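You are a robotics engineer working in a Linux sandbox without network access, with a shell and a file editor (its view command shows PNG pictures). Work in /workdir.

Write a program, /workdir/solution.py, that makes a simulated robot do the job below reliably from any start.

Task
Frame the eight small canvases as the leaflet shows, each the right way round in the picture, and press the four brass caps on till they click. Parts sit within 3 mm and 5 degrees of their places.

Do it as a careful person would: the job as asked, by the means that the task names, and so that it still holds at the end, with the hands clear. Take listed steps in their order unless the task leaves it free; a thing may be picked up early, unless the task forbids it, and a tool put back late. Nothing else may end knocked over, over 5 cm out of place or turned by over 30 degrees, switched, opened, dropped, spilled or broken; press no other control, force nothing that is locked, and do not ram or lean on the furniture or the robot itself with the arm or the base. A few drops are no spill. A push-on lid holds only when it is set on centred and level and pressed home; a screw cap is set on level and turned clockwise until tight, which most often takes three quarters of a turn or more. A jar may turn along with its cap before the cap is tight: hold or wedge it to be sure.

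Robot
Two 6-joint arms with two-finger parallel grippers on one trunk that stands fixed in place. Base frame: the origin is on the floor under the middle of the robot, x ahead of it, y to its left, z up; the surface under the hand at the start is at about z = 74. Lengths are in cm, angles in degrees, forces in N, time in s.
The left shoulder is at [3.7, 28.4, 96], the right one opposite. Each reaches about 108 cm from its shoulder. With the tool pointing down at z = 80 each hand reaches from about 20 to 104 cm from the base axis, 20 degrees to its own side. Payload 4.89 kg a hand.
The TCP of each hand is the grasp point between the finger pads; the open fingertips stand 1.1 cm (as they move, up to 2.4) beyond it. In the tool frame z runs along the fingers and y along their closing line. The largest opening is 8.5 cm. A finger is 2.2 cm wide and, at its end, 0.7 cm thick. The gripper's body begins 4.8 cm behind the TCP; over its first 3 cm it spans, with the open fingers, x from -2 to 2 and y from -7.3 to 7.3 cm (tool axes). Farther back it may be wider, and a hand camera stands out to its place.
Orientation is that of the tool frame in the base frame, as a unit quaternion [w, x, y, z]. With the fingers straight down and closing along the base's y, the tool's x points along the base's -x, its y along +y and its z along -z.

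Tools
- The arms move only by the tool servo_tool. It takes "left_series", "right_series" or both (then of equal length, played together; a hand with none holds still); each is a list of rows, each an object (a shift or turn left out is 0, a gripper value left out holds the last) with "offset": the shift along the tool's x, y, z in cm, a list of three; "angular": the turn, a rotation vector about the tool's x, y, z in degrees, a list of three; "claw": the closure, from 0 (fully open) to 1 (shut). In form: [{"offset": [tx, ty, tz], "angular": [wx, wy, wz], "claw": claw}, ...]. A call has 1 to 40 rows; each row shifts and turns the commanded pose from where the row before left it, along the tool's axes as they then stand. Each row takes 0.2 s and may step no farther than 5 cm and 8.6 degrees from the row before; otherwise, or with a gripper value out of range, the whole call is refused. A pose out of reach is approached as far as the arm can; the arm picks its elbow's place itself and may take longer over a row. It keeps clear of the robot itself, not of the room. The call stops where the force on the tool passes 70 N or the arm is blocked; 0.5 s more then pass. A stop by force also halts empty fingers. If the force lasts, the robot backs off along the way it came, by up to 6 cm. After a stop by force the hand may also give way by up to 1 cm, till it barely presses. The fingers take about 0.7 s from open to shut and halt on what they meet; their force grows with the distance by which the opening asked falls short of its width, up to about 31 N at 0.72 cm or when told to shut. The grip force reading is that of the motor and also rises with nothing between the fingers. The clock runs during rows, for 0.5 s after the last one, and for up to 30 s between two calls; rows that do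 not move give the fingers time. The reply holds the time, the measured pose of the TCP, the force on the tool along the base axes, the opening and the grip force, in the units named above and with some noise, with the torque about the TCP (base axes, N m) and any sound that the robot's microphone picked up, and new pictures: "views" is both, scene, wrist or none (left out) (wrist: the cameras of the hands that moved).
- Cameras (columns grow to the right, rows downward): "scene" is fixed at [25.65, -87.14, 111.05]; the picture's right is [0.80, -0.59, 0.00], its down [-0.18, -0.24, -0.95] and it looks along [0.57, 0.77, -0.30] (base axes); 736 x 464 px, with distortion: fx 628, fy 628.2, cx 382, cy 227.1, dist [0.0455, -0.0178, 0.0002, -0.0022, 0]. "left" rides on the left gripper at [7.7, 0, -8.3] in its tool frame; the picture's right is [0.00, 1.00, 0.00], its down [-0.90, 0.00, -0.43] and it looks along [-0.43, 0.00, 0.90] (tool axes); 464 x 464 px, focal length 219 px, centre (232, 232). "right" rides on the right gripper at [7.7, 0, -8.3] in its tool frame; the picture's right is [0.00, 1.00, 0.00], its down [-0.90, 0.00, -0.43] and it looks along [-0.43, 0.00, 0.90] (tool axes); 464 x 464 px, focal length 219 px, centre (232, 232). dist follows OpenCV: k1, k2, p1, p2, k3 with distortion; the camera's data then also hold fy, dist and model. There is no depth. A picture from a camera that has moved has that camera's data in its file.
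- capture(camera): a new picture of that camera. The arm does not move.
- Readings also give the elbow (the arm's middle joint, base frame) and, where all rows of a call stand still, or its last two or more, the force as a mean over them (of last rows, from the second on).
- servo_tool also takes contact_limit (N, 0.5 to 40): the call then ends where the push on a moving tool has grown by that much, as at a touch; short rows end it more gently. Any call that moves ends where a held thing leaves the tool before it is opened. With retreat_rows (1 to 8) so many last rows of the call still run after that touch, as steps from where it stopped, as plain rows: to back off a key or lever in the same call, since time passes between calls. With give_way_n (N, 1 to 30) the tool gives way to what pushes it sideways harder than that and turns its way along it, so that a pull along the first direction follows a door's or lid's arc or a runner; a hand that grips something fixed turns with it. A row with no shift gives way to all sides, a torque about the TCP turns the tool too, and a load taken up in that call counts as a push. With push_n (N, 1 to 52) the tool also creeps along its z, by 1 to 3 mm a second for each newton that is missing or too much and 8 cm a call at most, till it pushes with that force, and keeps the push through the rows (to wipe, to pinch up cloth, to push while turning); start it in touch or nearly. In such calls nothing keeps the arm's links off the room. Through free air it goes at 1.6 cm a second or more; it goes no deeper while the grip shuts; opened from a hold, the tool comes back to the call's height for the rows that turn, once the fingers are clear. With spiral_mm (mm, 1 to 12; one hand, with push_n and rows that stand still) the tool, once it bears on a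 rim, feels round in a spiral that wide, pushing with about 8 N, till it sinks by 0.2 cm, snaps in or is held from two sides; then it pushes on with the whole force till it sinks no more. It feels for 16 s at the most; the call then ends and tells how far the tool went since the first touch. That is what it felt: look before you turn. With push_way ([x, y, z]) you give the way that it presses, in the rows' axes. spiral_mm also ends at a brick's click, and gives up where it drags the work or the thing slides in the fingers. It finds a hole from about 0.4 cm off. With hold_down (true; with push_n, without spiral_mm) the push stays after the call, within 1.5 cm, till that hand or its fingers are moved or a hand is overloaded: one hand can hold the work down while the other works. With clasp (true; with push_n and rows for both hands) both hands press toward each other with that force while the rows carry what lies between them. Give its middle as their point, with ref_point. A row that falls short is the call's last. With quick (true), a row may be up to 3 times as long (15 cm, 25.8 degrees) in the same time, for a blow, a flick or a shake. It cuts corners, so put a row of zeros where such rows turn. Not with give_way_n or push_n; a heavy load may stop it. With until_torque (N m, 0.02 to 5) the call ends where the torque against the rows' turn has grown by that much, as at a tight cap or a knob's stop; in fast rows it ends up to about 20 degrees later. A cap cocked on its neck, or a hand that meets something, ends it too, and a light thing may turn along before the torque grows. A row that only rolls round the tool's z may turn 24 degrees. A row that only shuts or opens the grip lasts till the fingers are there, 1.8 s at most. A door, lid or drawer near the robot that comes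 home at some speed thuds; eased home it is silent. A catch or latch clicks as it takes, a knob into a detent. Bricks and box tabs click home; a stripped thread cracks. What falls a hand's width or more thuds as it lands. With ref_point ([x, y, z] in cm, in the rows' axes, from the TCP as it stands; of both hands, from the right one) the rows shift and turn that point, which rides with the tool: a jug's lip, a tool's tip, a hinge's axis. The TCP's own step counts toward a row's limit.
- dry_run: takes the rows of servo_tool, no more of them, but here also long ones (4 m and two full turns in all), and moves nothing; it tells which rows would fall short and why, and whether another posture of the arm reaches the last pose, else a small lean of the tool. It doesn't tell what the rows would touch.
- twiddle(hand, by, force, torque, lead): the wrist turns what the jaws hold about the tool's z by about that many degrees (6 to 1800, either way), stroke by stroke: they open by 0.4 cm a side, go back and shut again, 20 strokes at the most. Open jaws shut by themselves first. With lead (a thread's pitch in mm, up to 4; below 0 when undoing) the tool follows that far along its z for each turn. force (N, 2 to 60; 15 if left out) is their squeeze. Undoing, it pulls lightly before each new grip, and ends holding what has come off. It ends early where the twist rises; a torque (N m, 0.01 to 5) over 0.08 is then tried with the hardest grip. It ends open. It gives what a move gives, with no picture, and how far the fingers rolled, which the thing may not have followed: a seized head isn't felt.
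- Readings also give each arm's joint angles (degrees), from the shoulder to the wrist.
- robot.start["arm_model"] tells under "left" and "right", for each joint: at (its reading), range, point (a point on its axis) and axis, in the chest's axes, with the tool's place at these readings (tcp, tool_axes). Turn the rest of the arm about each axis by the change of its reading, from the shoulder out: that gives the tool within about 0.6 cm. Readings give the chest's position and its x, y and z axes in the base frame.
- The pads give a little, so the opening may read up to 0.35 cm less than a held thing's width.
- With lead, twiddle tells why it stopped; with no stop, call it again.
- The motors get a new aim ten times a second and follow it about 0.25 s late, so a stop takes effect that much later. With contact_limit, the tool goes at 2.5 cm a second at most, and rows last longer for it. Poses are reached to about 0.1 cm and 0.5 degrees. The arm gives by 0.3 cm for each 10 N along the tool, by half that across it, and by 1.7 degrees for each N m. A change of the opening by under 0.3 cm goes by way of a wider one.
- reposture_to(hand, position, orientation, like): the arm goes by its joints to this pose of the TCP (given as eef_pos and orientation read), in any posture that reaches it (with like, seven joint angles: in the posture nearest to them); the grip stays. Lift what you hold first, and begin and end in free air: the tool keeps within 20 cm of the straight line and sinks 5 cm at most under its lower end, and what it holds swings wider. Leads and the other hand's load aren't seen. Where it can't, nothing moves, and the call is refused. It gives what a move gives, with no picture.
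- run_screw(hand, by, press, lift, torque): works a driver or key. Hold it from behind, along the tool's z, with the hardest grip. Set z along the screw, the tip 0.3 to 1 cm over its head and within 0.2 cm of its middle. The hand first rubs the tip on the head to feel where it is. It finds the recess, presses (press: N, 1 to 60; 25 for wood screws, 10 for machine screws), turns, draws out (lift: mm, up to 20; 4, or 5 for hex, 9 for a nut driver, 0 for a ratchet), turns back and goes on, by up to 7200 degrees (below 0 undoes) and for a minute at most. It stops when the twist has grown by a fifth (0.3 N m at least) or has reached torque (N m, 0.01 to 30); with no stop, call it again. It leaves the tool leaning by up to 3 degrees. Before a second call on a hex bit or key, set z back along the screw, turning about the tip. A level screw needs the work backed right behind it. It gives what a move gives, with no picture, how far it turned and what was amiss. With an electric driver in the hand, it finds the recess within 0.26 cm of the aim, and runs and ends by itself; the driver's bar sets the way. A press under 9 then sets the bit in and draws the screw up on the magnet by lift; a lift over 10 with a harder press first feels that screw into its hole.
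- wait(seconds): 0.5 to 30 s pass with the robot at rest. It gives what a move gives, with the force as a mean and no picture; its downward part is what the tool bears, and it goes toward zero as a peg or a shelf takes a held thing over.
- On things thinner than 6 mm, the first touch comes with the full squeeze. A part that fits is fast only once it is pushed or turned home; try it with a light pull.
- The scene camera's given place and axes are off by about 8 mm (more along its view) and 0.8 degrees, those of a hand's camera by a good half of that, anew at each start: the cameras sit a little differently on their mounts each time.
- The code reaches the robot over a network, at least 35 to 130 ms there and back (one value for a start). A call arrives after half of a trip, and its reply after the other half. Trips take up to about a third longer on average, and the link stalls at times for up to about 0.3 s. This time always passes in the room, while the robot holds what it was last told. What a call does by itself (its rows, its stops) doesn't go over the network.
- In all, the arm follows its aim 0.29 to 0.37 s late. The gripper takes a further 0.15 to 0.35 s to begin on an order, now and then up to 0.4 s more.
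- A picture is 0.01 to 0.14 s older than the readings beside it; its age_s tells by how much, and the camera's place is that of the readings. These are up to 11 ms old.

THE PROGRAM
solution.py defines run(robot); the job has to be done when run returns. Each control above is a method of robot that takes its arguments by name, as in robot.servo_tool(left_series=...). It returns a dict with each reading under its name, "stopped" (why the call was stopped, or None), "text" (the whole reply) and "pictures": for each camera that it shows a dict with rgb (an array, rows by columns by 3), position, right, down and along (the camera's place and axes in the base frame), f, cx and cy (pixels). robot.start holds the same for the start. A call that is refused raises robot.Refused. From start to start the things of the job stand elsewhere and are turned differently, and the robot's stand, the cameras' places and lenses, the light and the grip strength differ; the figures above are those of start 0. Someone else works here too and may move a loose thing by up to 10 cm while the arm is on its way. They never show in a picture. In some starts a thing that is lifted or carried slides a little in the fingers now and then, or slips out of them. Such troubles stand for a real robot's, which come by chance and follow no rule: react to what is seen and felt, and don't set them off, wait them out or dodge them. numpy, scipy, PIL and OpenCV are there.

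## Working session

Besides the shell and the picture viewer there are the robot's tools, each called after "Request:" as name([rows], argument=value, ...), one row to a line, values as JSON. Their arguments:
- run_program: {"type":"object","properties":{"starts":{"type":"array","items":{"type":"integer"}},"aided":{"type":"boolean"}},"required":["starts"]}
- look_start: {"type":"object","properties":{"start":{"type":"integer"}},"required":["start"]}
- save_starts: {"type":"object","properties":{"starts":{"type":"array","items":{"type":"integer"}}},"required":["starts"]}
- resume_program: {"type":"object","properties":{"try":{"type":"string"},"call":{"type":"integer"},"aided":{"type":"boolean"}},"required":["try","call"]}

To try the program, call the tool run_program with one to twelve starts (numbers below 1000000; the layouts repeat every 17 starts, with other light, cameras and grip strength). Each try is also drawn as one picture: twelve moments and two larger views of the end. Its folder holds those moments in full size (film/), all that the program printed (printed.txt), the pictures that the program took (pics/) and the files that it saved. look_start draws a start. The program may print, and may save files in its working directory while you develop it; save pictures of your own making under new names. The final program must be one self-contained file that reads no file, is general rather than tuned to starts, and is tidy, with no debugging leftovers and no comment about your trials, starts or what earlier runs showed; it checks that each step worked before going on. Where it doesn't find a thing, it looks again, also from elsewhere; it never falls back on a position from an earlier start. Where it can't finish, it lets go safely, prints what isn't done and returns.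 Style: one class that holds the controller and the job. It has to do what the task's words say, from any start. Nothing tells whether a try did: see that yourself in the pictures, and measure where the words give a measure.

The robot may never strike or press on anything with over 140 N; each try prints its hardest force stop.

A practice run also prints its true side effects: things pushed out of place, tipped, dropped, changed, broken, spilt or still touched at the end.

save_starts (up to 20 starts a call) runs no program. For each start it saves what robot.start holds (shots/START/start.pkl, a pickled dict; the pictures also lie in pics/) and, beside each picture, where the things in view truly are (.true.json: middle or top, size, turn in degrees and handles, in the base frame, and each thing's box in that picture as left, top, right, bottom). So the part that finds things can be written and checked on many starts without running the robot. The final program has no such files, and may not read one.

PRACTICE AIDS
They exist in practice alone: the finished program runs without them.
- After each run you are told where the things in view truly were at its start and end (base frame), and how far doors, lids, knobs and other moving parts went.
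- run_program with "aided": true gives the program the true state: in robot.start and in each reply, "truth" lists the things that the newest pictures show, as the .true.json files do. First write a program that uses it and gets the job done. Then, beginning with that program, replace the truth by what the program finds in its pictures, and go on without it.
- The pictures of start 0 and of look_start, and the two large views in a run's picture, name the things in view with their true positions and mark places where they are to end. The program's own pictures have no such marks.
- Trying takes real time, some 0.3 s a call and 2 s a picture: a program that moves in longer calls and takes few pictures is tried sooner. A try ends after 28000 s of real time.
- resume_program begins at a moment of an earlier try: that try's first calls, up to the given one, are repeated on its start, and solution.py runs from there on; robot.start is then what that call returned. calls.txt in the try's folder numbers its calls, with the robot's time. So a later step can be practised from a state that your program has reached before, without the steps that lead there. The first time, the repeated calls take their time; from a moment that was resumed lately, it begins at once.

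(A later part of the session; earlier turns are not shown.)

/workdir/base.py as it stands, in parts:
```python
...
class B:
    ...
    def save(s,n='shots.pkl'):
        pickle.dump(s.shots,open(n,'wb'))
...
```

Request:
run_program(starts=[95,96,97,98,99,100,101,102,103,104,105,106])

```text
start 95: the program ran to its end; ended at 940 s after 483 calls; force stops 0; side effects: none; picture: runs/041_start95/film.png
truly, at the start (base frame, cm): backing board middle [84.7, 8.7, 76.2], turned 100.0 degrees; blue mini canvas middle [87.0, 56.1, 74.8], turned -146.0 degrees; yellow mini canvas middle [65.6, 30.9, 74.8], turned 172.0 degrees; orange mini canvas middle [95.3, 41.5, 74.8], turned 5.0 degrees; purple mini canvas middle [82.1, 32.5, 74.8], turned 168.0 degrees; teal mini canvas middle [95.6, 31.6, 74.8], turned -106.0 degrees; green mini canvas middle [74.6, 58.1, 74.8], turned -18.0 degrees; brown mini canvas middle [72.0, 45.6, 74.8], turned -3.0 degrees; red mini canvas middle [85.5, 43.7, 74.8], turned -96.0 degrees; long frame rail middle [90.2, -12.5, 75.2], turned 1.0 degrees; long frame rail middle [78.9, -17.8, 75.2], turned -5.0 degrees; short frame rail middle [106.1, -33.9, 75.2], turned 82.0 degrees; short frame rail middle [80.4, -32.4, 75.2], turned 135.0 degrees; corner cap middle [96.9, -21.6, 74.8], turned -98.0 degrees; corner cap middle [96.2, -40.1, 74.8], turned 97.0 degrees; corner cap middle [100.8, -20.7, 74.8], turned -160.0 degrees
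truly, at the end (base frame, cm): backing board middle [77.7, -13.2, 76.2], turned 95.0 degrees; blue mini canvas middle [81.3, -3.2, 75.9], turned -85.0 degrees; yellow mini canvas middle [81.8, -9.6, 75.9], turned -85.0 degrees; orange mini canvas middle [82.4, -16.0, 75.9], turned -85.0 degrees; purple mini canvas middle [83.1, -22.4, 75.9], turned -85.0 degrees; teal mini canvas middle [72.5, -4.1, 75.9], turned -85.0 degrees; green mini canvas middle [73.1, -10.4, 75.9], turned -85.0 degrees; brown mini canvas middle [73.6, -16.8, 75.9], turned -86.0 degrees; red mini canvas middle [74.1, -23.1, 75.9], turned -85.0 degrees; long frame rail middle [67.2, -14.1, 76.3], turned 95.0 degrees; long frame rail middle [88.2, -12.3, 76.3], turned -85.0 degrees; short frame rail middle [76.4, 1.2, 76.3], turned 5.0 degrees; short frame rail middle [79.0, -27.6, 76.3], turned -175.0 degrees; corner cap middle [89.5, -26.7, 78.4], turned -102.0 degrees; corner cap middle [66.0, 0.2, 78.4], turned 128.0 degrees; corner cap middle [68.5, -28.6, 78.4], turned -164.0 degrees
long rail: it slipped out of the fingers
long rail: it slipped out of the fingers
long rail: it slipped out of the fingers
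short rail: it would not go home
short rail: it slipped out of the fingers
The picture is framed and all four caps clicked.

start 96: the program ran to its end; ended at 734 s after 364 calls; force stops 0; side effects: none; picture: runs/041_start96/film.png
truly, at the start (base frame, cm): backing board middle [83.8, 7.0, 76.2], turned -88.0 degrees; blue mini canvas middle [89.3, 50.1, 74.8], turned -34.0 degrees; yellow mini canvas middle [70.1, 29.1, 74.8], turned 95.0 degrees; orange mini canvas middle [91.1, 38.2, 74.8], turned -54.0 degrees; purple mini canvas middle [81.8, 28.3, 74.8], turned 98.0 degrees; teal mini canvas middle [94.6, 28.8, 74.8], turned -107.0 degrees; green mini canvas middle [75.4, 46.3, 74.8], turned -77.0 degrees; brown mini canvas middle [67.1, 36.5, 74.8], turned 88.0 degrees; red mini canvas middle [79.3, 37.4, 74.8], turned -71.0 degrees; long frame rail middle [84.7, -15.5, 75.2], turned 5.0 degrees; long frame rail middle [80.6, -21.3, 75.2], turned -4.0 degrees; short frame rail middle [102.6, -40.9, 75.2], turned 3.0 degrees; short frame rail middle [78.0, -45.6, 75.2], turned -19.0 degrees; corner cap middle [104.2, -24.6, 74.8], turned -81.0 degrees; corner cap middle [83.3, -27.8, 74.8], turned -11.0 degrees; corner cap middle [89.9, -29.9, 74.8], turned -59.0 degrees
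truly, at the end (base frame, cm): backing board middle [75.9, 4.3, 76.2], turned -87.0 degrees; blue mini canvas middle [79.8, 14.1, 75.9], turned -87.0 degrees; yellow mini canvas middle [80.2, 7.7, 75.9], turned -87.0 degrees; orange mini canvas middle [80.6, 1.3, 75.9], turned -87.0 degrees; purple mini canvas middle [80.9, -5.0, 75.9], turned -87.0 degrees; teal mini canvas middle [71.0, 13.6, 75.9], turned -88.0 degrees; green mini canvas middle [71.3, 7.2, 75.9], turned -87.0 degrees; brown mini canvas middle [71.7, 0.8, 75.9], turned -87.0 degrees; red mini canvas middle [71.9, -5.5, 75.9], turned -87.0 degrees; long frame rail middle [65.3, 3.7, 76.3], turned 93.0 degrees; long frame rail middle [86.5, 4.7, 76.3], turned 93.0 degrees; short frame rail middle [76.6, -10.2, 76.3], turned 3.0 degrees; short frame rail middle [75.2, 18.7, 76.3], turned 3.0 degrees; corner cap middle [87.2, -9.7, 78.4], turned -79.0 degrees; corner cap middle [85.8, 19.2, 78.4], turned 21.0 degrees; corner cap middle [66.1, -10.7, 78.4], turned -42.0 degrees
cap: it slipped out of the fingers
The picture is framed and all four caps clicked.

start 97: the program ran to its end; ended at 862 s after 421 calls; force stops 0; side effects: none; picture: runs/041_start97/film.png
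truly, at the start (base frame, cm): backing board middle [86.0, 3.3, 76.2], turned 95.0 degrees; blue mini canvas middle [77.2, 47.4, 74.8], turned -18.0 degrees; yellow mini canvas middle [68.9, 25.2, 74.8], turned 95.0 degrees; orange mini canvas middle [90.5, 43.0, 74.8], turned 82.0 degrees; purple mini canvas middle [79.4, 26.7, 74.8], turned -110.0 degrees; teal mini canvas middle [98.1, 25.8, 74.8], turned -77.0 degrees; green mini canvas middle [80.3, 61.4, 74.8], turned -25.0 degrees; brown mini canvas middle [67.2, 34.5, 74.8], turned 88.0 degrees; red mini canvas middle [78.4, 37.4, 74.8], turned -109.0 degrees; long frame rail middle [80.5, -16.8, 75.2], turned -3.0 degrees; long frame rail middle [78.6, -22.5, 75.2], turned -5.0 degrees; short frame rail middle [78.1, -29.4, 75.2], turned 3.0 degrees; short frame rail middle [73.8, -44.5, 75.2], turned 113.0 degrees; corner cap middle [98.1, -25.3, 74.8], turned 92.0 degrees; corner cap middle [103.2, -26.9, 74.8], turned -166.0 degrees; corner cap middle [97.8, -35.3, 74.8], turned 24.0 degrees
truly, at the end (base frame, cm): backing board middle [76.0, 2.7, 76.2], turned 91.0 degrees; blue mini canvas middle [80.2, 12.4, 75.9], turned -89.0 degrees; yellow mini canvas middle [80.4, 6.0, 75.9], turned -89.0 degrees; orange mini canvas middle [80.6, -0.4, 75.9], turned -89.0 degrees; purple mini canvas middle [80.6, -6.8, 75.9], turned -89.0 degrees; teal mini canvas middle [71.4, 12.2, 75.9], turned -89.0 degrees; green mini canvas middle [71.4, 5.7, 75.9], turned -89.0 degrees; brown mini canvas middle [71.6, -0.7, 75.9], turned -89.0 degrees; red mini canvas middle [71.7, -7.0, 75.9], turned -89.0 degrees; long frame rail middle [86.6, 3.0, 76.3], turned -89.0 degrees; long frame rail middle [65.4,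 2.4, 76.3], turned 91.0 degrees; short frame rail middle [75.7, 17.2, 76.3], turned 1.0 degrees; short frame rail middle [76.3, -11.8, 76.3], turned -179.0 degrees; corner cap middle [65.1, 16.9, 78.4], turned 123.0 degrees; corner cap middle [65.8, -12.0, 78.4], turned -156.0 degrees; corner cap middle [86.2, 17.3, 78.4], turned 61.0 degrees
brown: it keeps moving
brown: it keeps moving
brown: it keeps moving
brown: it keeps moving
The picture is framed and all four caps clicked.

start 98: the program ran to its end; ended at 639 s after 334 calls; force stops 0; side effects: none; picture: runs/041_start98/film.png
truly, at the start (base frame, cm): backing board middle [86.3, 7.4, 76.2], turned -93.0 degrees; blue mini canvas middle [82.6, 51.6, 74.8], turned -9.0 degrees; yellow mini canvas middle [68.9, 29.8, 74.8], turned -123.0 degrees; orange mini canvas middle [95.8, 42.2, 74.8], turned 99.0 degrees; purple mini canvas middle [82.5, 29.0, 74.8], turned 79.0 degrees; teal mini canvas middle [100.9, 29.7, 74.8], turned -63.0 degrees; green mini canvas middle [71.8, 51.5, 74.8], turned -160.0 degrees; brown mini canvas middle [69.5, 40.6, 74.8], turned -73.0 degrees; red mini canvas middle [81.8, 41.0, 74.8], turned -57.0 degrees; long frame rail middle [78.7, -13.4, 75.2], turned 0.0 degrees; long frame rail middle [81.4, -18.4, 75.2], turned -3.0 degrees; short frame rail middle [75.6, -26.5, 75.2], turned -13.0 degrees; short frame rail middle [72.3, -38.3, 75.2], turned -23.0 degrees; corner cap middle [92.0, -24.1, 74.8], turned -103.0 degrees; corner cap middle [89.8, -39.9, 74.8], turned -160.0 degrees; corner cap middle [94.1, -31.4, 74.8], turned 27.0 degrees
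truly, at the end (base frame, cm): backing board middle [75.5, 4.9, 76.2], turned -90.0 degrees; blue mini canvas middle [80.0, 14.5, 75.9], turned -90.0 degrees; yellow mini canvas middle [79.9, 8.0, 75.9], turned -90.0 degrees; orange mini canvas middle [79.9, 1.6, 75.9], turned -90.0 degrees; purple mini canvas middle [80.0, -4.8, 75.9], turned -90.0 degrees; teal mini canvas middle [71.0, 14.4, 75.9], turned -90.0 degrees; green mini canvas middle [71.0, 8.1, 75.9], turned -90.0 degrees; brown mini canvas middle [71.0, 1.6, 75.9], turned -90.0 degrees; red mini canvas middle [71.1, -4.8, 75.9], turned -90.0 degrees; long frame rail middle [64.9, 4.7, 76.3], turned 90.0 degrees; long frame rail middle [86.1, 4.8, 76.3], turned 90.0 degrees; short frame rail middle [75.5, -9.7, 76.3], turned 0.0 degrees; short frame rail middle [75.4, 19.4, 76.3], turned 0.0 degrees; corner cap middle [65.0, -9.6, 78.4], turned -87.0 degrees; corner cap middle [64.9, 19.3, 78.4], turned -116.0 degrees; corner cap middle [86.0, 19.3, 78.4], turned 61.0 degrees
The picture is framed and all four caps clicked.

start 99: the program ran to its end; ended at 700 s after 376 calls; force stops 0; side effects: none; picture: runs/041_start99/film.png
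truly, at the start (base frame, cm): backing board middle [82.5, -5.9, 76.2], turned -104.0 degrees; blue mini canvas middle [77.3, 41.8, 74.8], turned -14.0 degrees; yellow mini canvas middle [70.0, 16.5, 74.8], turned 86.0 degrees; orange mini canvas middle [97.2, 35.1, 74.8], turned 159.0 degrees; purple mini canvas middle [80.1, 18.1, 74.8], turned 95.0 degrees; teal mini canvas middle [92.4, 20.5, 74.8], turned -110.0 degrees; green mini canvas middle [67.3, 42.6, 74.8], turned 67.0 degrees; brown mini canvas middle [69.0, 28.6, 74.8], turned -155.0 degrees; red mini canvas middle [82.2, 30.2, 74.8], turned -62.0 degrees; long frame rail middle [87.0, -27.7, 75.2], turned 0.0 degrees; long frame rail middle [79.7, -31.7, 75.2], turned -1.0 degrees; short frame rail middle [75.4, -39.5, 75.2], turned 5.0 degrees; short frame rail middle [81.9, -51.3, 75.2], turned -168.0 degrees; corner cap middle [90.4, -37.7, 74.8], turned -86.0 degrees; corner cap middle [95.0, -41.1, 74.8], turned -88.0 degrees; corner cap middle [108.7, -35.1, 74.8], turned 122.0 degrees
truly, at the end (base frame, cm): backing board middle [76.2, -6.4, 76.2], turned -88.0 degrees; blue mini canvas middle [80.3, 3.3, 75.9], turned -88.0 degrees; yellow mini canvas middle [80.6, -3.1, 75.9], turned -88.0 degrees; orange mini canvas middle [80.7, -9.5, 75.9], turned -88.0 degrees; purple mini canvas middle [81.0, -15.8, 75.9], turned -88.0 degrees; teal mini canvas middle [71.5, 3.0, 75.9], turned -88.0 degrees; green mini canvas middle [71.6, -3.4, 75.9], turned -88.0 degrees; brown mini canvas middle [71.9, -9.8, 75.9], turned -88.0 degrees; red mini canvas middle [72.0, -16.1, 75.9], turned -88.0 degrees; long frame rail middle [86.8, -6.1, 76.3], turned 92.0 degrees; long frame rail middle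 [65.6, -6.8, 76.3], turned 92.0 degrees; short frame rail middle [76.6, -20.9, 76.3], turned 2.0 degrees; short frame rail middle [75.7, 8.1, 76.3], turned -178.0 degrees; corner cap middle [65.2, 7.7, 78.4], turned -47.0 degrees; corner cap middle [66.1, -21.2, 78.4], turned -69.0 degrees; corner cap middle [86.2, 8.4, 78.4], turned -166.0 degrees
The picture is framed and all four caps clicked.

start 100: the program ran to its end; ended at 792 s after 400 calls; force stops 0; side effects: none; picture: runs/041_start100/film.png
truly, at the start (base frame, cm): backing board middle [81.0, -5.0, 76.2], turned -90.0 degrees; blue mini canvas middle [83.8, 48.2, 74.8], turned 173.0 degrees; yellow mini canvas middle [71.6, 17.1, 74.8], turned 116.0 degrees; orange mini canvas middle [94.4, 30.2, 74.8], turned -154.0 degrees; purple mini canvas middle [85.8, 21.2, 74.8], turned 84.0 degrees; teal mini canvas middle [98.9, 7.5, 74.8], turned 37.0 degrees; green mini canvas middle [71.6, 42.3, 74.8], turned 131.0 degrees; brown mini canvas middle [70.9, 25.6, 74.8], turned 98.0 degrees; red mini canvas middle [81.8, 30.7, 74.8], turned -90.0 degrees; long frame rail middle [88.2, -24.8, 75.2], turned 3.0 degrees; long frame rail middle [79.5, -32.0, 75.2], turned 8.0 degrees; short frame rail middle [75.1, -38.7, 75.2], turned -5.0 degrees; short frame rail middle [75.7, -44.4, 75.2], turned 6.0 degrees; corner cap middle [96.5, -41.7, 74.8], turned 29.0 degrees; corner cap middle [90.0, -52.6, 74.8], turned 142.0 degrees; corner cap middle [102.7, -33.8, 74.8], turned 122.0 degrees
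truly, at the end (base frame, cm): backing board middle [78.2, -14.8, 76.2], turned -91.0 degrees; blue mini canvas middle [82.8, -5.3, 75.9], turned -91.0 degrees; yellow mini canvas middle [82.6, -11.7, 75.9], turned -91.0 degrees; orange mini canvas middle [82.6, -18.1, 75.9], turned -90.0 degrees; purple mini canvas middle [82.5, -24.5, 75.9], turned -91.0 degrees; teal mini canvas middle [74.0, -5.1, 75.9], turned -91.0 degrees; green mini canvas middle [73.8, -11.5, 75.9], turned -91.0 degrees; brown mini canvas middle [73.7, -17.9, 75.9], turned -91.0 degrees; red mini canvas middle [73.5, -24.3, 75.9], turned -91.0 degrees; long frame rail middle [88.7, -15.1, 76.3], turned 89.0 degrees; long frame rail middle [67.6, -14.6, 76.3], turned 89.0 degrees; short frame rail middle [78.5, -0.3, 76.3], turned -1.0 degrees; short frame rail middle [77.8, -29.2, 76.3], turned -1.0 degrees; corner cap middle [89.0, -0.6, 78.4], turned 53.0 degrees; corner cap middle [67.3, -29.1, 78.4], turned 161.0 degrees; corner cap middle [88.4, -29.5, 78.4], turned 126.0 degrees
short rail: it slipped out of the fingers
The picture is framed and all four caps clicked.

start 101: the program ran to its end; ended at 696 s after 332 calls; force stops 0; side effects: none; picture: runs/041_start101/film.png
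truly, at the start (base frame, cm): backing board middle [80.5, 1.7, 76.2], turned -167.0 degrees; blue mini canvas middle [96.3, 50.3, 74.8], turned 57.0 degrees; yellow mini canvas middle [66.3, 23.0, 74.8], turned -4.0 degrees; orange mini canvas middle [96.2, 37.1, 74.8], turned 101.0 degrees; purple mini canvas middle [76.6, 25.9, 74.8], turned 64.0 degrees; teal mini canvas middle [92.8, 26.4, 74.8], turned -155.0 degrees; green mini canvas middle [81.0, 45.2, 74.8], turned 70.0 degrees; brown mini canvas middle [70.2, 41.7, 74.8], turned -61.0 degrees; red mini canvas middle [82.0, 34.9, 74.8], turned -85.0 degrees; long frame rail middle [83.9, -18.1, 75.2], turned -179.0 degrees; long frame rail middle [82.0, -22.5, 75.2], turned -1.0 degrees; short frame rail middle [76.6, -27.0, 75.2], turned 2.0 degrees; short frame rail middle [81.6, -45.4, 75.2], turned -54.0 degrees; corner cap middle [96.2, -30.5, 74.8], turned -97.0 degrees; corner cap middle [94.3, -46.2, 74.8], turned -66.0 degrees; corner cap middle [101.4, -26.1, 74.8], turned -119.0 degrees
truly, at the end (base frame, cm): backing board middle [77.6, -2.1, 76.2], turned -179.0 degrees; blue mini canvas middle [87.3, -6.3, 75.9], turned -179.0 degrees; yellow mini canvas middle [80.9, -6.5, 75.9], turned -179.0 degrees; orange mini canvas middle [74.4, -6.7, 75.9], turned -179.0 degrees; purple mini canvas middle [68.0, -6.8, 75.9], turned -179.0 degrees; teal mini canvas middle [87.1, 2.6, 75.9], turned -179.0 degrees; green mini canvas middle [80.7, 2.3, 75.9], turned -179.0 degrees; brown mini canvas middle [74.3, 2.2, 75.9], turned -179.0 degrees; red mini canvas middle [67.9, 2.2, 75.9], turned -179.0 degrees; long frame rail middle [77.4, 8.5, 76.3], turned -179.0 degrees; long frame rail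 middle [77.8, -12.8, 76.3], turned 1.0 degrees; short frame rail middle [63.1, -2.4, 76.3], turned 91.0 degrees; short frame rail middle [92.1, -1.9, 76.3], turned 91.0 degrees; corner cap middle [63.0, 8.1, 78.4], turned -65.0 degrees; corner cap middle [91.9, 8.7, 78.4], turned -23.0 degrees; corner cap middle [92.2, -12.4, 78.4], turned -109.0 degrees
The picture is framed and all four caps clicked.

start 102: the program ran to its end; ended at 696 s after 345 calls; force stops 0; side effects: none; picture: runs/041_start102/film.png
truly, at the start (base frame, cm): backing board middle [81.3, -1.7, 76.2], turned -88.0 degrees; blue mini canvas middle [76.7, 50.5, 74.8], turned -102.0 degrees; yellow mini canvas middle [70.0, 21.1, 74.8], turned -154.0 degrees; orange mini canvas middle [92.0, 33.7, 74.8], turned 83.0 degrees; purple mini canvas middle [82.1, 18.7, 74.8], turned 86.0 degrees; teal mini canvas middle [93.6, 23.0, 74.8], turned -74.0 degrees; green mini canvas middle [66.3, 50.7, 74.8], turned -116.0 degrees; brown mini canvas middle [77.9, 41.0, 74.8], turned -63.0 degrees; red mini canvas middle [81.2, 30.7, 74.8], turned -99.0 degrees; long frame rail middle [82.0, -22.1, 75.2], turned 2.0 degrees; long frame rail middle [80.8, -28.0, 75.2], turned -1.0 degrees; short frame rail middle [77.5, -35.0, 75.2], turned -5.0 degrees; short frame rail middle [73.4, -46.7, 75.2], turned -141.0 degrees; corner cap middle [92.7, -31.9, 74.8], turned -74.0 degrees; corner cap middle [88.1, -42.2, 74.8], turned -53.0 degrees; corner cap middle [109.0, -34.3, 74.8], turned 73.0 degrees
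truly, at the end (base frame, cm): backing board middle [76.5, -1.7, 76.2], turned -91.0 degrees; blue mini canvas middle [81.2, 7.7, 75.9], turned -91.0 degrees; yellow mini canvas middle [81.0, 1.3, 75.9], turned -91.0 degrees; orange mini canvas middle [80.8, -5.1, 75.9], turned -91.0 degrees; purple mini canvas middle [80.7, -11.5, 75.9], turned -91.0 degrees; teal mini canvas middle [72.2, 7.9, 75.9], turned -92.0 degrees; green mini canvas middle [72.0, 1.5, 75.9], turned -92.0 degrees; brown mini canvas middle [72.0, -4.8, 75.9], turned -91.0 degrees; red mini canvas middle [71.8, -11.3, 75.9], turned -91.0 degrees; long frame rail middle [65.9, -1.5, 76.3], turned 89.0 degrees; long frame rail middle [87.1, -2.1, 76.3], turned 89.0 degrees; short frame rail middle [76.8, 12.7, 76.3], turned -1.0 degrees; short frame rail middle [76.0, -16.3, 76.3], turned 179.0 degrees; corner cap middle [66.3, 13.0, 78.4], turned -39.0 degrees; corner cap middle [65.6, -15.9, 78.4], turned -33.0 degrees; corner cap middle [87.4, 12.4, 78.4], turned 123.0 degrees
purple: it slipped out of the fingers
The picture is framed and all four caps clicked.

start 103: the program ran to its end; ended at 695 s after 356 calls; force stops 0; side effects: none; picture: runs/041_start103/film.png
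truly, at the start (base frame, cm): backing board middle [84.2, -4.0, 76.2], turned -154.0 degrees; blue mini canvas middle [80.8, 34.4, 74.8], turned -95.0 degrees; yellow mini canvas middle [69.5, 17.5, 74.8], turned 87.0 degrees; orange mini canvas middle [92.7, 35.4, 74.8], turned -88.0 degrees; purple mini canvas middle [79.5, 18.5, 74.8], turned 78.0 degrees; teal mini canvas middle [94.3, 20.7, 74.8], turned -89.0 degrees; green mini canvas middle [78.6, 47.6, 74.8], turned -159.0 degrees; brown mini canvas middle [66.8, 27.1, 74.8], turned 49.0 degrees; red mini canvas middle [84.1, 26.9, 74.8], turned -97.0 degrees; long frame rail middle [86.4, -24.6, 75.2], turned -1.0 degrees; long frame rail middle [87.5, -29.7, 75.2], turned -3.0 degrees; short frame rail middle [76.7, -37.7, 75.2], turned 2.0 degrees; short frame rail middle [77.2, -51.5, 75.2], turned -47.0 degrees; corner cap middle [95.2, -35.1, 74.8], turned -80.0 degrees; corner cap middle [90.2, -44.4, 74.8], turned 52.0 degrees; corner cap middle [94.6, -39.5, 74.8], turned -7.0 degrees
truly, at the end (base frame, cm): backing board middle [78.9, -7.7, 76.2], turned -179.0 degrees; blue mini canvas middle [88.5, -12.1, 75.9], turned -179.0 degrees; yellow mini canvas middle [82.2, -12.1, 75.9], turned -179.0 degrees; orange mini canvas middle [75.8, -12.2, 75.9], turned -179.0 degrees; purple mini canvas middle [69.3, -12.3, 75.9], turned -179.0 degrees; teal mini canvas middle [88.5, -3.1, 75.9], turned -179.0 degrees; green mini canvas middle [82.0, -3.3, 75.9], turned -179.0 degrees; brown mini canvas middle [75.6, -3.3, 75.9], turned -179.0 degrees; red mini canvas middle [69.2, -3.4, 75.9], turned -179.0 degrees; long frame rail middle [79.0, -18.4, 76.3], turned 1.0 degrees; long frame rail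 middle [78.7, 2.9, 76.3], turned 1.0 degrees; short frame rail middle [93.4, -7.6, 76.3], turned 91.0 degrees; short frame rail middle [64.4, -8.0, 76.3], turned 91.0 degrees; corner cap middle [64.6, -18.5, 78.4], turned -76.0 degrees; corner cap middle [93.5, -18.1, 78.4], turned 81.0 degrees; corner cap middle [93.2, 3.0, 78.4], turned 13.0 degrees
long rail: it slipped out of the fingers
long rail: the fingers did not close on it
The picture is framed and all four caps clicked.

start 104: the program ran to its end; ended at 825 s after 411 calls; force stops 0; side effects: none; picture: runs/041_start104/film.png
truly, at the start (base frame, cm): backing board middle [78.6, 3.0, 76.2], turned -13.0 degrees; blue mini canvas middle [79.0, 45.0, 74.8], turned 116.0 degrees; yellow mini canvas middle [70.3, 26.3, 74.8], turned 106.0 degrees; orange mini canvas middle [95.3, 36.6, 74.8], turned -178.0 degrees; purple mini canvas middle [81.2, 24.8, 74.8], turned 75.0 degrees; teal mini canvas middle [95.9, 24.2, 74.8], turned -116.0 degrees; green mini canvas middle [68.8, 52.3, 74.8], turned 28.0 degrees; brown mini canvas middle [68.4, 38.0, 74.8], turned -48.0 degrees; red mini canvas middle [86.0, 33.7, 74.8], turned -82.0 degrees; long frame rail middle [80.2, -16.8, 75.2], turned -9.0 degrees; long frame rail middle [79.5, -25.8, 75.2], turned -10.0 degrees; short frame rail middle [75.0, -33.5, 75.2], turned 0.0 degrees; short frame rail middle [72.3, -49.6, 75.2], turned -48.0 degrees; corner cap middle [86.6, -42.0, 74.8], turned -160.0 degrees; corner cap middle [84.1, -48.5, 74.8], turned 70.0 degrees; corner cap middle [92.3, -40.2, 74.8], turned 115.0 degrees
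truly, at the end (base frame, cm): backing board middle [78.8, 2.8, 76.2], turned -13.0 degrees; blue mini canvas middle [70.4, 9.3, 75.9], turned -13.0 degrees; yellow mini canvas middle [76.6, 7.9, 75.9], turned -13.0 degrees; orange mini canvas middle [82.9, 6.4, 75.9], turned -12.0 degrees; purple mini canvas middle [89.1, 5.2, 75.9], turned -12.0 degrees; teal mini canvas middle [68.4, 0.6, 75.9], turned -13.0 degrees; green mini canvas middle [74.8, -0.8, 75.9], turned -13.0 degrees; brown mini canvas middle [81.0, -2.3, 75.9], turned -13.0 degrees; red mini canvas middle [87.2, -3.6, 75.9], turned -12.0 degrees; long frame rail middle [81.1, 13.2, 76.3], turned -12.0 degrees; long frame rail middle [76.4, -7.5, 76.3], turned -12.0 degrees; short frame rail middle [64.6, 5.9, 76.3], turned 77.0 degrees; short frame rail middle [92.9, -0.3, 76.3], turned 78.0 degrees; corner cap middle [90.6, -10.6, 78.4], turned -143.0 degrees; corner cap middle [62.4, -4.3, 78.4], turned 109.0 degrees; corner cap middle [66.9, 16.3, 78.4], turned -76.0 degrees
long rail: it slipped out of the fingers
long rail: it slipped out of the fingers
long rail: it slipped out of the fingers
The picture is framed and all four caps clicked.

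start 105: the program ran to its end; ended at 462 s after 179 calls; force stops 0; side effects: none; picture: runs/041_start105/film.png
truly, at the start (base frame, cm): backing board middle [83.0, 14.6, 76.2], turned -92.0 degrees; blue mini canvas middle [91.6, 60.9, 74.8], turned -75.0 degrees; yellow mini canvas middle [65.0, 41.3, 74.8], turned -155.0 degrees; orange mini canvas middle [91.6, 49.3, 74.8], turned -60.0 degrees; purple mini canvas middle [77.1, 37.4, 74.8], turned 88.0 degrees; teal mini canvas middle [95.3, 38.9, 74.8], turned 116.0 degrees; green mini canvas middle [71.5, 66.1, 74.8], turned -36.0 degrees; brown mini canvas middle [68.9, 54.1, 74.8], turned 85.0 degrees; red mini canvas middle [79.9, 44.5, 74.8], turned -85.0 degrees; long frame rail middle [86.6, -6.8, 75.2], turned 3.0 degrees; long frame rail middle [79.6, -14.3, 75.2], turned -1.0 degrees; short frame rail middle [76.5, -18.5, 75.2], turned 1.0 degrees; short frame rail middle [73.4, -25.9, 75.2], turned 3.0 degrees; corner cap middle [92.7, -19.2, 74.8], turned -88.0 degrees; corner cap middle [90.8, -24.0, 74.8], turned -109.0 degrees; corner cap middle [105.9, -19.3, 74.8], turned -104.0 degrees
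truly, at the end (base frame, cm): backing board middle [76.2, 12.4, 76.2], turned -88.0 degrees; blue mini canvas middle [81.9, 34.5, 74.8], turned 92.0 degrees; yellow mini canvas middle [80.5, 15.7, 75.9], turned -88.0 degrees; orange mini canvas middle [80.8, 9.3, 75.9], turned -88.0 degrees; purple mini canvas middle [81.2, 2.9, 75.9], turned -88.0 degrees; teal mini canvas middle [95.3, 38.9, 74.8], turned 116.0 degrees; green mini canvas middle [71.5, 66.1, 74.8], turned -36.0 degrees; brown mini canvas middle [68.9, 54.1, 74.8], turned 85.0 degrees; red mini canvas middle [79.9, 44.5, 74.8], turned -85.0 degrees; long frame rail middle [86.6, -6.8, 75.2], turned 3.0 degrees; long frame rail middle [79.6, -14.3, 75.2], turned -1.0 degrees; short frame rail middle [76.5, -18.5, 75.2], turned 1.0 degrees; short frame rail middle [73.4, -25.9, 75.2], turned 3.0 degrees; corner cap middle [92.7, -19.2, 74.8], turned -88.0 degrees; corner cap middle [90.8, -24.0, 74.8], turned -109.0 degrees; corner cap middle [105.9, -19.3, 74.8], turned -104.0 degrees
blue: it slipped out of the fingers
blue: it is nowhere to be seen
blue: it is nowhere to be seen
Not fitted: blue, red, brown, green, teal, long rail, long rail, short rail, short rail, cap, cap, cap, cap

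start 106: the program ran to its end; ended at 763 s after 370 calls; force stops 0; side effects: none; picture: runs/041_start106/film.png
truly, at the start (base frame, cm): backing board middle [80.9, 4.6, 76.2], turned -22.0 degrees; blue mini canvas middle [81.8, 50.5, 74.8], turned 166.0 degrees; yellow mini canvas middle [70.4, 29.1, 74.8], turned 99.0 degrees; orange mini canvas middle [93.9, 38.5, 74.8], turned -38.0 degrees; purple mini canvas middle [81.3, 27.5, 74.8], turned 75.0 degrees; teal mini canvas middle [91.7, 26.2, 74.8], turned -80.0 degrees; green mini canvas middle [68.8, 52.4, 74.8], turned 101.0 degrees; brown mini canvas middle [69.0, 42.9, 74.8], turned -27.0 degrees; red mini canvas middle [81.4, 38.4, 74.8], turned -68.0 degrees; long frame rail middle [79.5, -16.6, 75.2], turned 6.0 degrees; long frame rail middle [82.9, -22.7, 75.2], turned 1.0 degrees; short frame rail middle [77.6, -28.4, 75.2], turned -3.0 degrees; short frame rail middle [88.4, -43.7, 75.2], turned -173.0 degrees; corner cap middle [97.9, -17.7, 74.8], turned -50.0 degrees; corner cap middle [81.8, -37.2, 74.8], turned 62.0 degrees; corner cap middle [102.0, -28.6, 74.8], turned 111.0 degrees
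truly, at the end (base frame, cm): backing board middle [80.1, -12.4, 76.2], turned 0.0 degrees; blue mini canvas middle [70.5, -8.0, 75.9], turned 0.0 degrees; yellow mini canvas middle [76.9, -8.0, 75.9], turned -1.0 degrees; orange mini canvas middle [83.2, -7.9, 75.9], turned 0.0 degrees; purple mini canvas middle [89.6, -7.9, 75.9], turned 0.0 degrees; teal mini canvas middle [70.4, -16.9, 75.9], turned 0.0 degrees; green mini canvas middle [76.9, -16.8, 75.9], turned 0.0 degrees; brown mini canvas middle [83.3, -16.8, 75.9], turned 0.0 degrees; red mini canvas middle [89.7, -16.8, 75.9], turned 0.0 degrees; long frame rail middle [80.1, -22.9, 76.3], turned 0.0 degrees; long frame rail middle [80.1, -1.8, 76.3], turned 0.0 degrees; short frame rail middle [94.5, -12.4, 76.3], turned 90.0 degrees; short frame rail middle [65.6, -12.4, 76.3], turned -90.0 degrees; corner cap middle [94.5, -23.0, 78.4], turned -46.0 degrees; corner cap middle [65.6, -23.0, 78.3], turned 95.0 degrees; corner cap middle [65.6, -1.9, 78.4], turned 138.0 degrees
The picture is framed and all four caps clicked.
```

```bash
cd /workdir; mkdir -p dev/bak/v041 && cp dev/[a-e]_*.py dev/src.py solution.py dev/bak/v041/; ls runs/041_start105/pics/*.png | sed 's/.*\///;s/.png//' | tr '\n' ' '; echo; ls runs/041_start97/pics/*.png | sed 's/.*\///;s/.png//' | tr '\n' ' ' | cut -c1-1500; cat > dev/mont.py <<'EOF'
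import sys,glob
from PIL import Image,ImageDraw
d,a,b,W,n=sys.argv[1],*map(int,sys.argv[2:6])
ps=sorted(glob.glob(f'/workdir/runs/{d}/pics/*.png'), key=lambda p:int(p.split('/')[-1].split('_')[0]))[a:b]
s=Image.new('RGB',(W*n,W*((len(ps)+n-1)//n)))
for i,p in enumerate(ps):
    im=Image.open(p).convert('RGB').resize((W,W),Image.LANCZOS); ImageDraw.Draw(im).text((2,2),'%d %s'%(a+i,p.split('/')[-1]),fill=(255,0,0)); s.paste(im,(i%n*W,i//n*W))
s.save(f'/workdir/v/m_{d}.png')
EOF
python dev/mont.py 041_start105 37 49 330 4; python dev/mont.py 041_start97 48 60 330 4
```

```text
000_left 000_right 000_scene 003_left 005_left 006_left 007_left 009_left 011_right 013_right 014_right 015_right 017_right 018_right 019_right 021_right 022_right 024_right 025_right 030_left 031_left 033_left 034_left 036_left 037_left 039_left 041_left 047_left 048_left 050_left 057_left 066_left 067_left 069_left 076_left 084_left 085_left 087_left 094_left 102_left 103_left 104_left 113_left 114_left 116_left 117_left 118_left 119_left 120_left 122_left 124_right 125_right 126_right 127_right 128_right 131_left 132_left 133_left 135_left 136_left 137_left 138_left 139_left 142_right 143_right 144_right 145_right 146_right 149_left 150_left 151_left 152_left 153_left 155_right 156_right 157_right 159_right 160_right 162_left 163_left 164_left 166_left 167_left 168_left 169_left 170_left 172_right 174_right 175_right 176_right 177_right 179_left 180_left 182_left 183_left 184_left 185_left 186_left 187_left 189_right 191_right 192_right 193_right 194_right 196_left 197_left 198_left 200_left 201_left 202_left 203_left 204_left 206_right 207_right 209_right 210_right 211_right 213_left 214_left 215_left 
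000_left 000_right 000_scene 003_left 005_left 006_left 007_left 009_left 011_right 013_right 014_right 015_right 017_right 018_right 019_right 021_right 022_right 024_right 025_right 030_left 031_left 033_left 034_left 036_left 037_left 039_left 041_left 048_left 049_left 051_left 058_left 066_left 068_left 069_left 077_left 085_left 086_left 089_left 090_left 091_left 092_left 094_left 101_left 109_left 110_left 111_left 118_left 126_left 127_left 128_left 135_left 143_left 144_left 146_left 147_left 149_left 150_left 152_left 153_left 154_left 155_left 158_left 159_left 160_left 161_left 163_left 164_left 166_left 167_left 168_left 169_left 170_left 172_left 173_left 175_left 176_left 178_left 179_left 180_left 181_left 184_left 185_left 186_left 187_left 189_left 190_left 191_left 192_left 194_left 195_left 196_left 198_left 199_left 200_left 201_left 203_left 205_left 206_left 207_left 209_left 210_left 211_left 212_left 214_left 216_left 217_left 218_left 219_left 220_left 221_left 223_left 224_left 225_left 226_left 229_left 230_left 231_left 232_left 234_left 235_left 236_left 237_left 239_left 241_left 242_left 243_left 244_left 245_left 246_left 247_left 254_left 261_left 262_left 263_left 270_left 277_left 278_left 279_left 286_left 293_left 295_right 296_right 300_right 304_right 316_right 318_left 319_left 324_left 327_left 346_left 348_right 349_right 353_right 356_right 374_right 375_right 376_right 380_right 383_right 404_right 405_right 406_right 412_right 42
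```

View /workdir/v/m_041_start105.png

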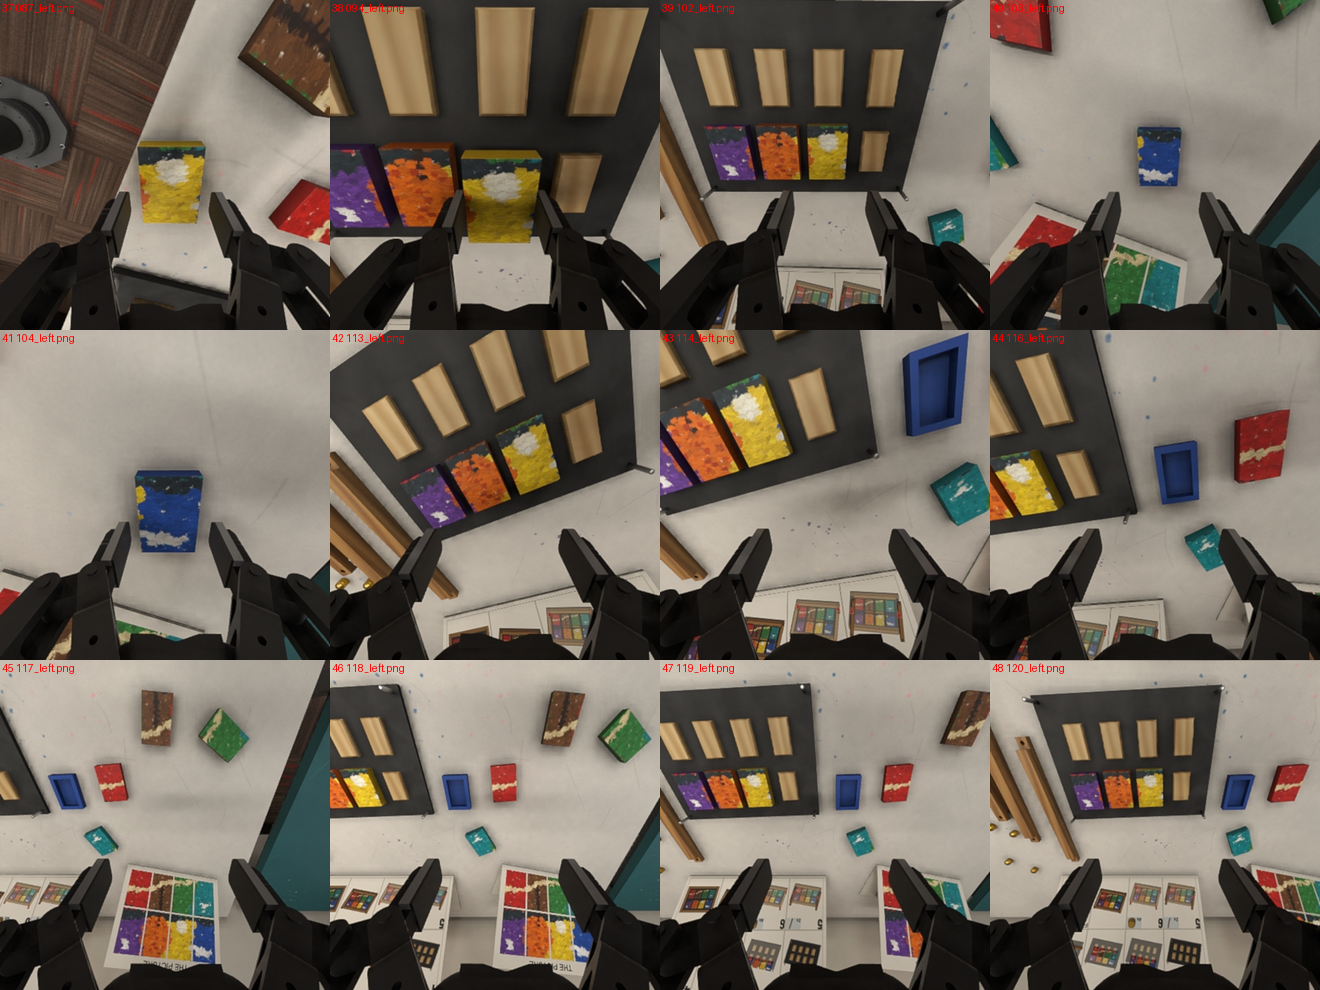

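View /workdir/v/m_041_start97.png

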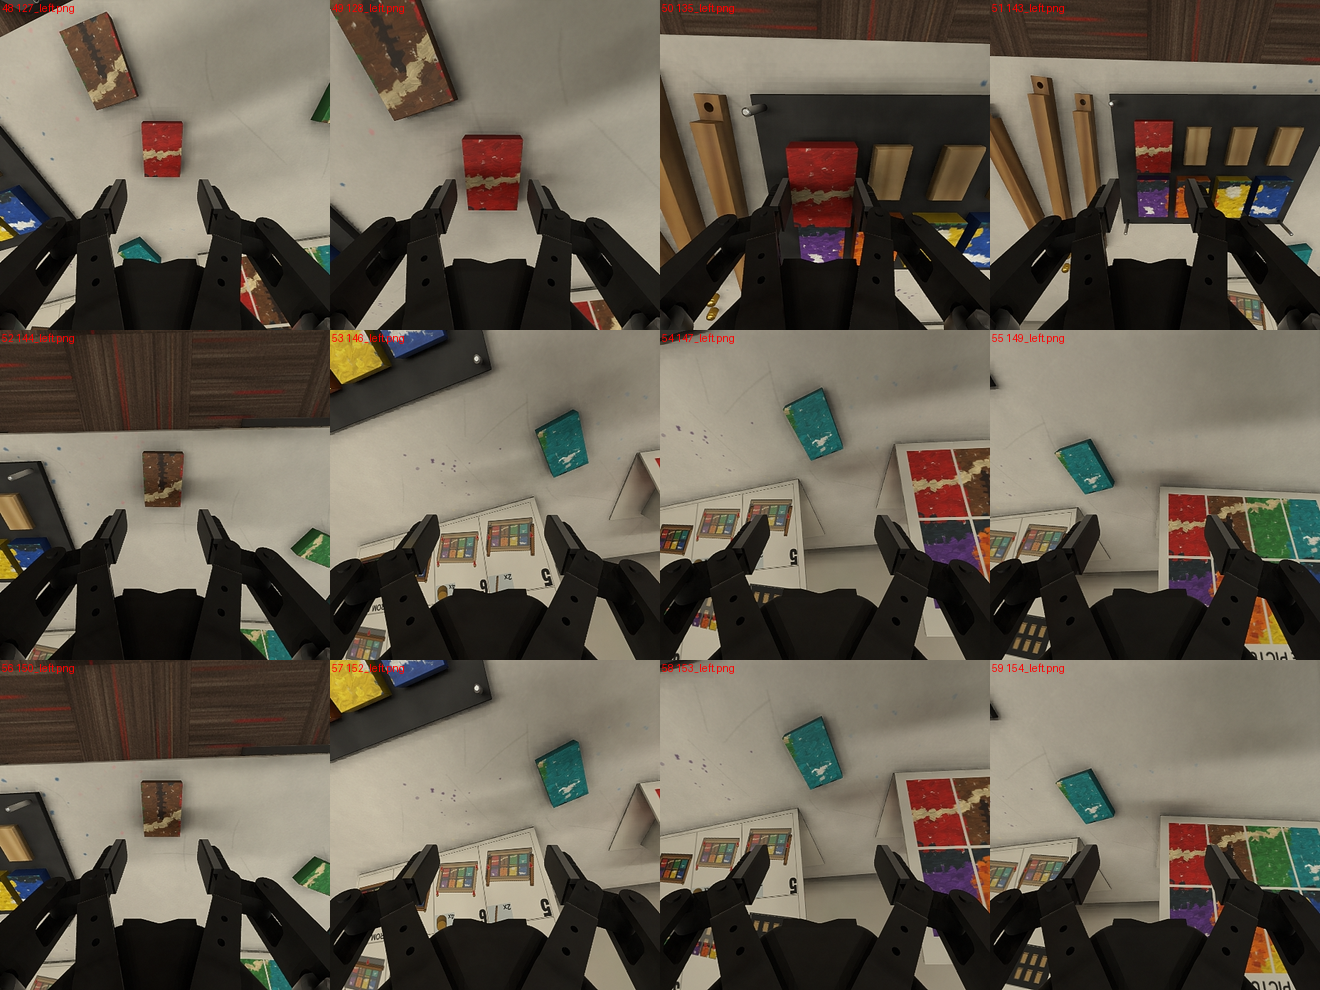

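```bash
cd /workdir/dev && sed -n '/^def new_board/,/^def new_rail/p;/^def posture/,$p' b_geo.py; cat exp_drop.py | head -50; cat stub.py exp_full.py
```

```text
def new_board(pose=None, fitted=()):
    """The board with its blocks and pins and the parts that are fitted to it."""
    length, width, height = BLOCK
    solids = [(slab(BOARD), 'board')]
    for x, y in SLOTS:
        foot = slab((length, width, height - 0.3), x, y, BOARD[2])
        crown = slab((length - 0.33, width - 0.33, height), x, y, BOARD[2])
        solids.append((np.r_[foot, crown], 'block'))
    screens = [(slab((0.55, 0.55, PIN_TOP - BOARD[2]), x, y, BOARD[2]), 'steel') for x, y in PINS]
    for part in fitted:
        (solids if part.kind == 'rail' else screens).extend(
            (carried(part.place, points), paint) for points, paint in part.solids)
    board = new_thing('board', 'board', BOARD, solids, screens=screens)
    crisp = (board.owners == 0) | (board.ridges[:, 0, 2] > BOARD[2] + height - 0.31)
    board.pose, board.ridges, board.owners = pose, board.ridges[crisp], board.owners[crisp]
    board.faces = [(part.place, face) for part in fitted for _, face in part.faces]
    return board


def new_canvas(colour):
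    canvas = new_thing(colour, 'canvas', CANVAS, [(slab(CANVAS), colour)])
    row, column = divmod(COLOURS.index(colour), 4)
    lines = SKETCH.split()[60 * row + column:60 * (row + 1):4]
    canvas.sketch = np.float32([[PAINTS[LETTERS[letter]] for letter in line] for line in lines])
    return canvas


def new_rail(name):
def posture(arm, tool):
    """The reach to spare, the heading of the arm's plane and the last joint's angle."""
    along = tool[:3, 2]
    wrist = tool[:3, 3] - arm.tool * along - arm.base
    heading = np.arctan2(wrist[1], wrist[0]) - np.arcsin(np.clip(arm.side / np.hypot(*wrist[:2]), -1, 1))
    ahead = np.array([np.cos(heading), np.sin(heading), 0.0])
    link = unit(-along[2] * ahead + (0, 0, along @ ahead))
    spare = arm.span - np.hypot((wrist - arm.link * link) @ ahead, wrist[2] - arm.link * link[2])
    return spare, np.degrees(heading), np.degrees(np.arctan2(-link @ tool[:3, 1], -link @ tool[:3, 0]))


def strain(arm, tool):
    """How awkward it is to work at a pose and a little above it; infinite if out of reach."""
    spare, _, spin = posture(arm, raised(tool, 5))
    spare = min(spare, posture(arm, backed(tool, 9))[0] + 1.5)
    if spare < 0.6 or abs(spin) > 168:
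        return np.inf
    return 2 * np.exp(-spare / 1.2) + 0.5 * (spin / 150) ** 2


def drawn_in(arm, tool, by):
    """A pose moved towards the shoulder, but not close to it."""
    inward = (arm.base - tool[:3, 3]) * (1, 1, 0)
    return flat(*(np.clip(np.linalg.norm(inward) - 58, 0, by) * unit(inward))) @ tool


def path(arm, start, goal, pace=4.5):
    """Poses from start to goal. The tool turns the way round that its last joint allows."""
    (_, *first), (_, *last) = posture(arm, start), posture(arm, goal)
    turn = sum(last) - sum(first)
    turn += wrapped(yaw_of(goal @ inverse(start)) - turn)
    rest = step_between(flat(yaw=turn) @ start, goal) * (0, 0, 0, 1, 1, 1)
    shift = goal[:3, 3] - start[:3, 3]
    count = int(max(np.linalg.norm(shift) / pace, (abs(turn) + np.linalg.norm(rest)) / 8) + 0.999) or 1
    return [framed(start[:3, 3] + share * shift,
                   (flat(yaw=share * turn) @ start @ stepped(share * rest))[:3, :3])
            for share in np.arange(1, count + 1) / count]


def new_grip(width, yaw, ahead, height, lean, bank, style, spare=1.0, cost=0.0):
    """A way to hold a part, with the fingertips at a height and so far ahead of its middle."""
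    return SimpleNamespace(
        tool=backed(flat(yaw=yaw) @ pointing(ahead, 0, height, 0, lean, bank), fingertip(width)),
        width=width, opening=min(width + spare + 0.85 * bool(bank), OPEN), banked=bool(bank), style=style,
        cost=cost + (lean / 20) ** 2 + 2.5 * (width > 7) + (10 + abs(bank) / 4) * bool(bank))


def deep_grips(part):
    """Ways to lift a rail or cap off other things. Central, low and wide open, they suit any way it lies."""
    turn, shift, spare = {'rail': (180, 4.0, 2.4), 'cap': (30, 0.5, 1.7)}[part.kind]
    ways = product((1, 0.5), (0.65, 0.45, 0.25, 0.05), (0, 1, -1, 1.8, -1.8), (0, 12, -12, 24, -24),
                   range(0, 360, turn))
    return [new_grip(min(part.size[1:]), yaw, side * shift, part.size[2] / 2 - depth, lean, 0, 'deep',
                     share * spare, abs(side) ** 3 - 16 * depth - 20 * share)
            for share, depth, side, lean, yaw in ways]


def grips(part):
    """Ways to hold a level part. Grips of one style leave it sitting alike in the fingers.

    An upright rail is held towards one end, so that the hand's camera sees that end. For
    tipping, a rail is held by the top of its middle, a cap with the tool leaning against the turn.
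    """
    slants = [(lean, 0) for lean in range(-42, 28, 6)]
    if part.kind == 'canvas':
        ways, low, tipping_ways = [(90, CANVAS[0]), (270, CANVAS[0]), (0, CANVAS[1]), (180, CANVAS[1])], 0.7, []
    elif part.kind == 'rail':
        ways, low = [(0, part.size[1]), (180, part.size[1])], part.size[2] - 1.28
        slants += [(0, bank) for bank in (-28, -22, -16, -10, 10, 16, 22, 28)]
        tipping_ways = [(width, yaw, 0, part.size[2] - 0.6, 0) for yaw, width in ways]
    else:
        yaws = range(90, 450, 90 if part.roll == 90 else 15)
        ways, low = [(yaw, part.size[0 if yaw % 180 else 1]) for yaw in yaws], 0.25
        tipping_ways = [(CAP[0], 90, 0.1, 0.72, 30)]
    found = [new_grip(*way, 0, 'tipping') for way in tipping_ways if part.roll]
    for (yaw, width), (lean, bank) in product(ways, slants):
        sine, cosine = np.sin(np.radians(lean)), np.cos(np.radians(lean))
        ahead, height = 0.9 * sine, low + (1.1 if part.kind == 'cap' else 0.6) * abs(sine)
        if part.kind == 'rail' and not part.roll:
            above = 10.7 * cosine - 7.7 * sine + height - part.size[2]
            sight = 7.7 * cosine + 10.7 * sine + above * np.tan(np.radians(18 - lean))
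            ahead = min(sight - part.size[0] / 2 - 0.3, 0.0)
        if bank:
            height = 0.3 + 2.5 * abs(np.sin(np.radians(bank)))
        style = (yaw if part.kind == 'canvas' or part.roll else 0, lean, bank)
        found.append(new_grip(width, yaw, ahead, height, lean, bank, style))
    return found
from src import *
from dbg import P
import src
def go(d):
    rng=np.random.default_rng(int(abs(d.reading['left_eef_pos'][0]*1000+d.reading['right_eef_pos'][1]*77)))
    count={}; fit=d.fit; arrive=d.arrive
    def arr(hand,poses,*a,**k):
        if d.held and poses:
            m=min(d.table_margin((p@d.held.seat)[None,:3,3]) for p in poses)
            if m<2.5: d.log('  MARGIN %.1f'%m,d.held.part.name,len(poses))
        return arrive(hand,poses,*a,**k)
    d.arrive=arr
    def f(place):
        held=d.held; part=held.part; n=count.get(id(part),0)
        if n>={'canvas':int(part.name in('yellow','red','green','teal')),'rail':int(sum(p.place is not None for p in d.parts)%2==int(d.reading['t']//1000+1)%2),'cap':2}[part.kind]: return fit(place)
        count[id(part)]=n+1
        goal=d.carry(d.board.pose@place)
        if part.kind!='rail':
            for _ in range(50):
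                p=(d.board.pose@flat(rng.uniform(-13,13),rng.uniform(-9.5,9.5)))[:2,3]
                to=flat(*(p-goal[:2,3]))@d.aim[held.hand]
                if posture(d.arms[held.hand],to)[0]>1: break
        else:
            s=rng.uniform(0.15,0.6); v=(held.origin-goal)[:2,3]
            if abs(carried(inverse(d.board.pose),goal[:3,3]+np.r_[unit(v)*3,0])[:2]/(15,11)).max()>1: v=(d.board.pose-goal)[:2,3]*1.6
            to=flat(*(s*v))@d.aim[held.hand]@flat(yaw=rng.uniform(-25,25))
        d.travel(held.hand,to)
        d.held=None; d.log('DROP',part.name,P(inverse(d.board.pose)@part.pose))
        d.servo(held.hand,[flat(*rng.normal(0,1,2))@to,to],held.width+1.2,still=3); d.grip(held.hand,0)
        part.pose=levelled(part.pose,TABLE); part.troubles=-1
        raise RuntimeError('test drop')
    d.fit=f
    nxt=d.next_part
    def np_():
        p=nxt()
        if p is not None and p.kind=='cap' and p.troubles>1:
            d.log('GIVEUP cap'); d.parts=[q for q in d.parts if q is not p]; return np_()
        return p
    d.next_part=np_
    src.SURVEYS=SURVEYS[:1]
    d.work()
import sys; sys.path.insert(0,'/workdir/dev')
from dbg import run
from src import *
import time
def go(d):
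    nxt=d.next_part
    def np_():
        p=nxt()
        return None if p is None or p.troubles>6 else p
    d.next_part=np_
    d.work()
```

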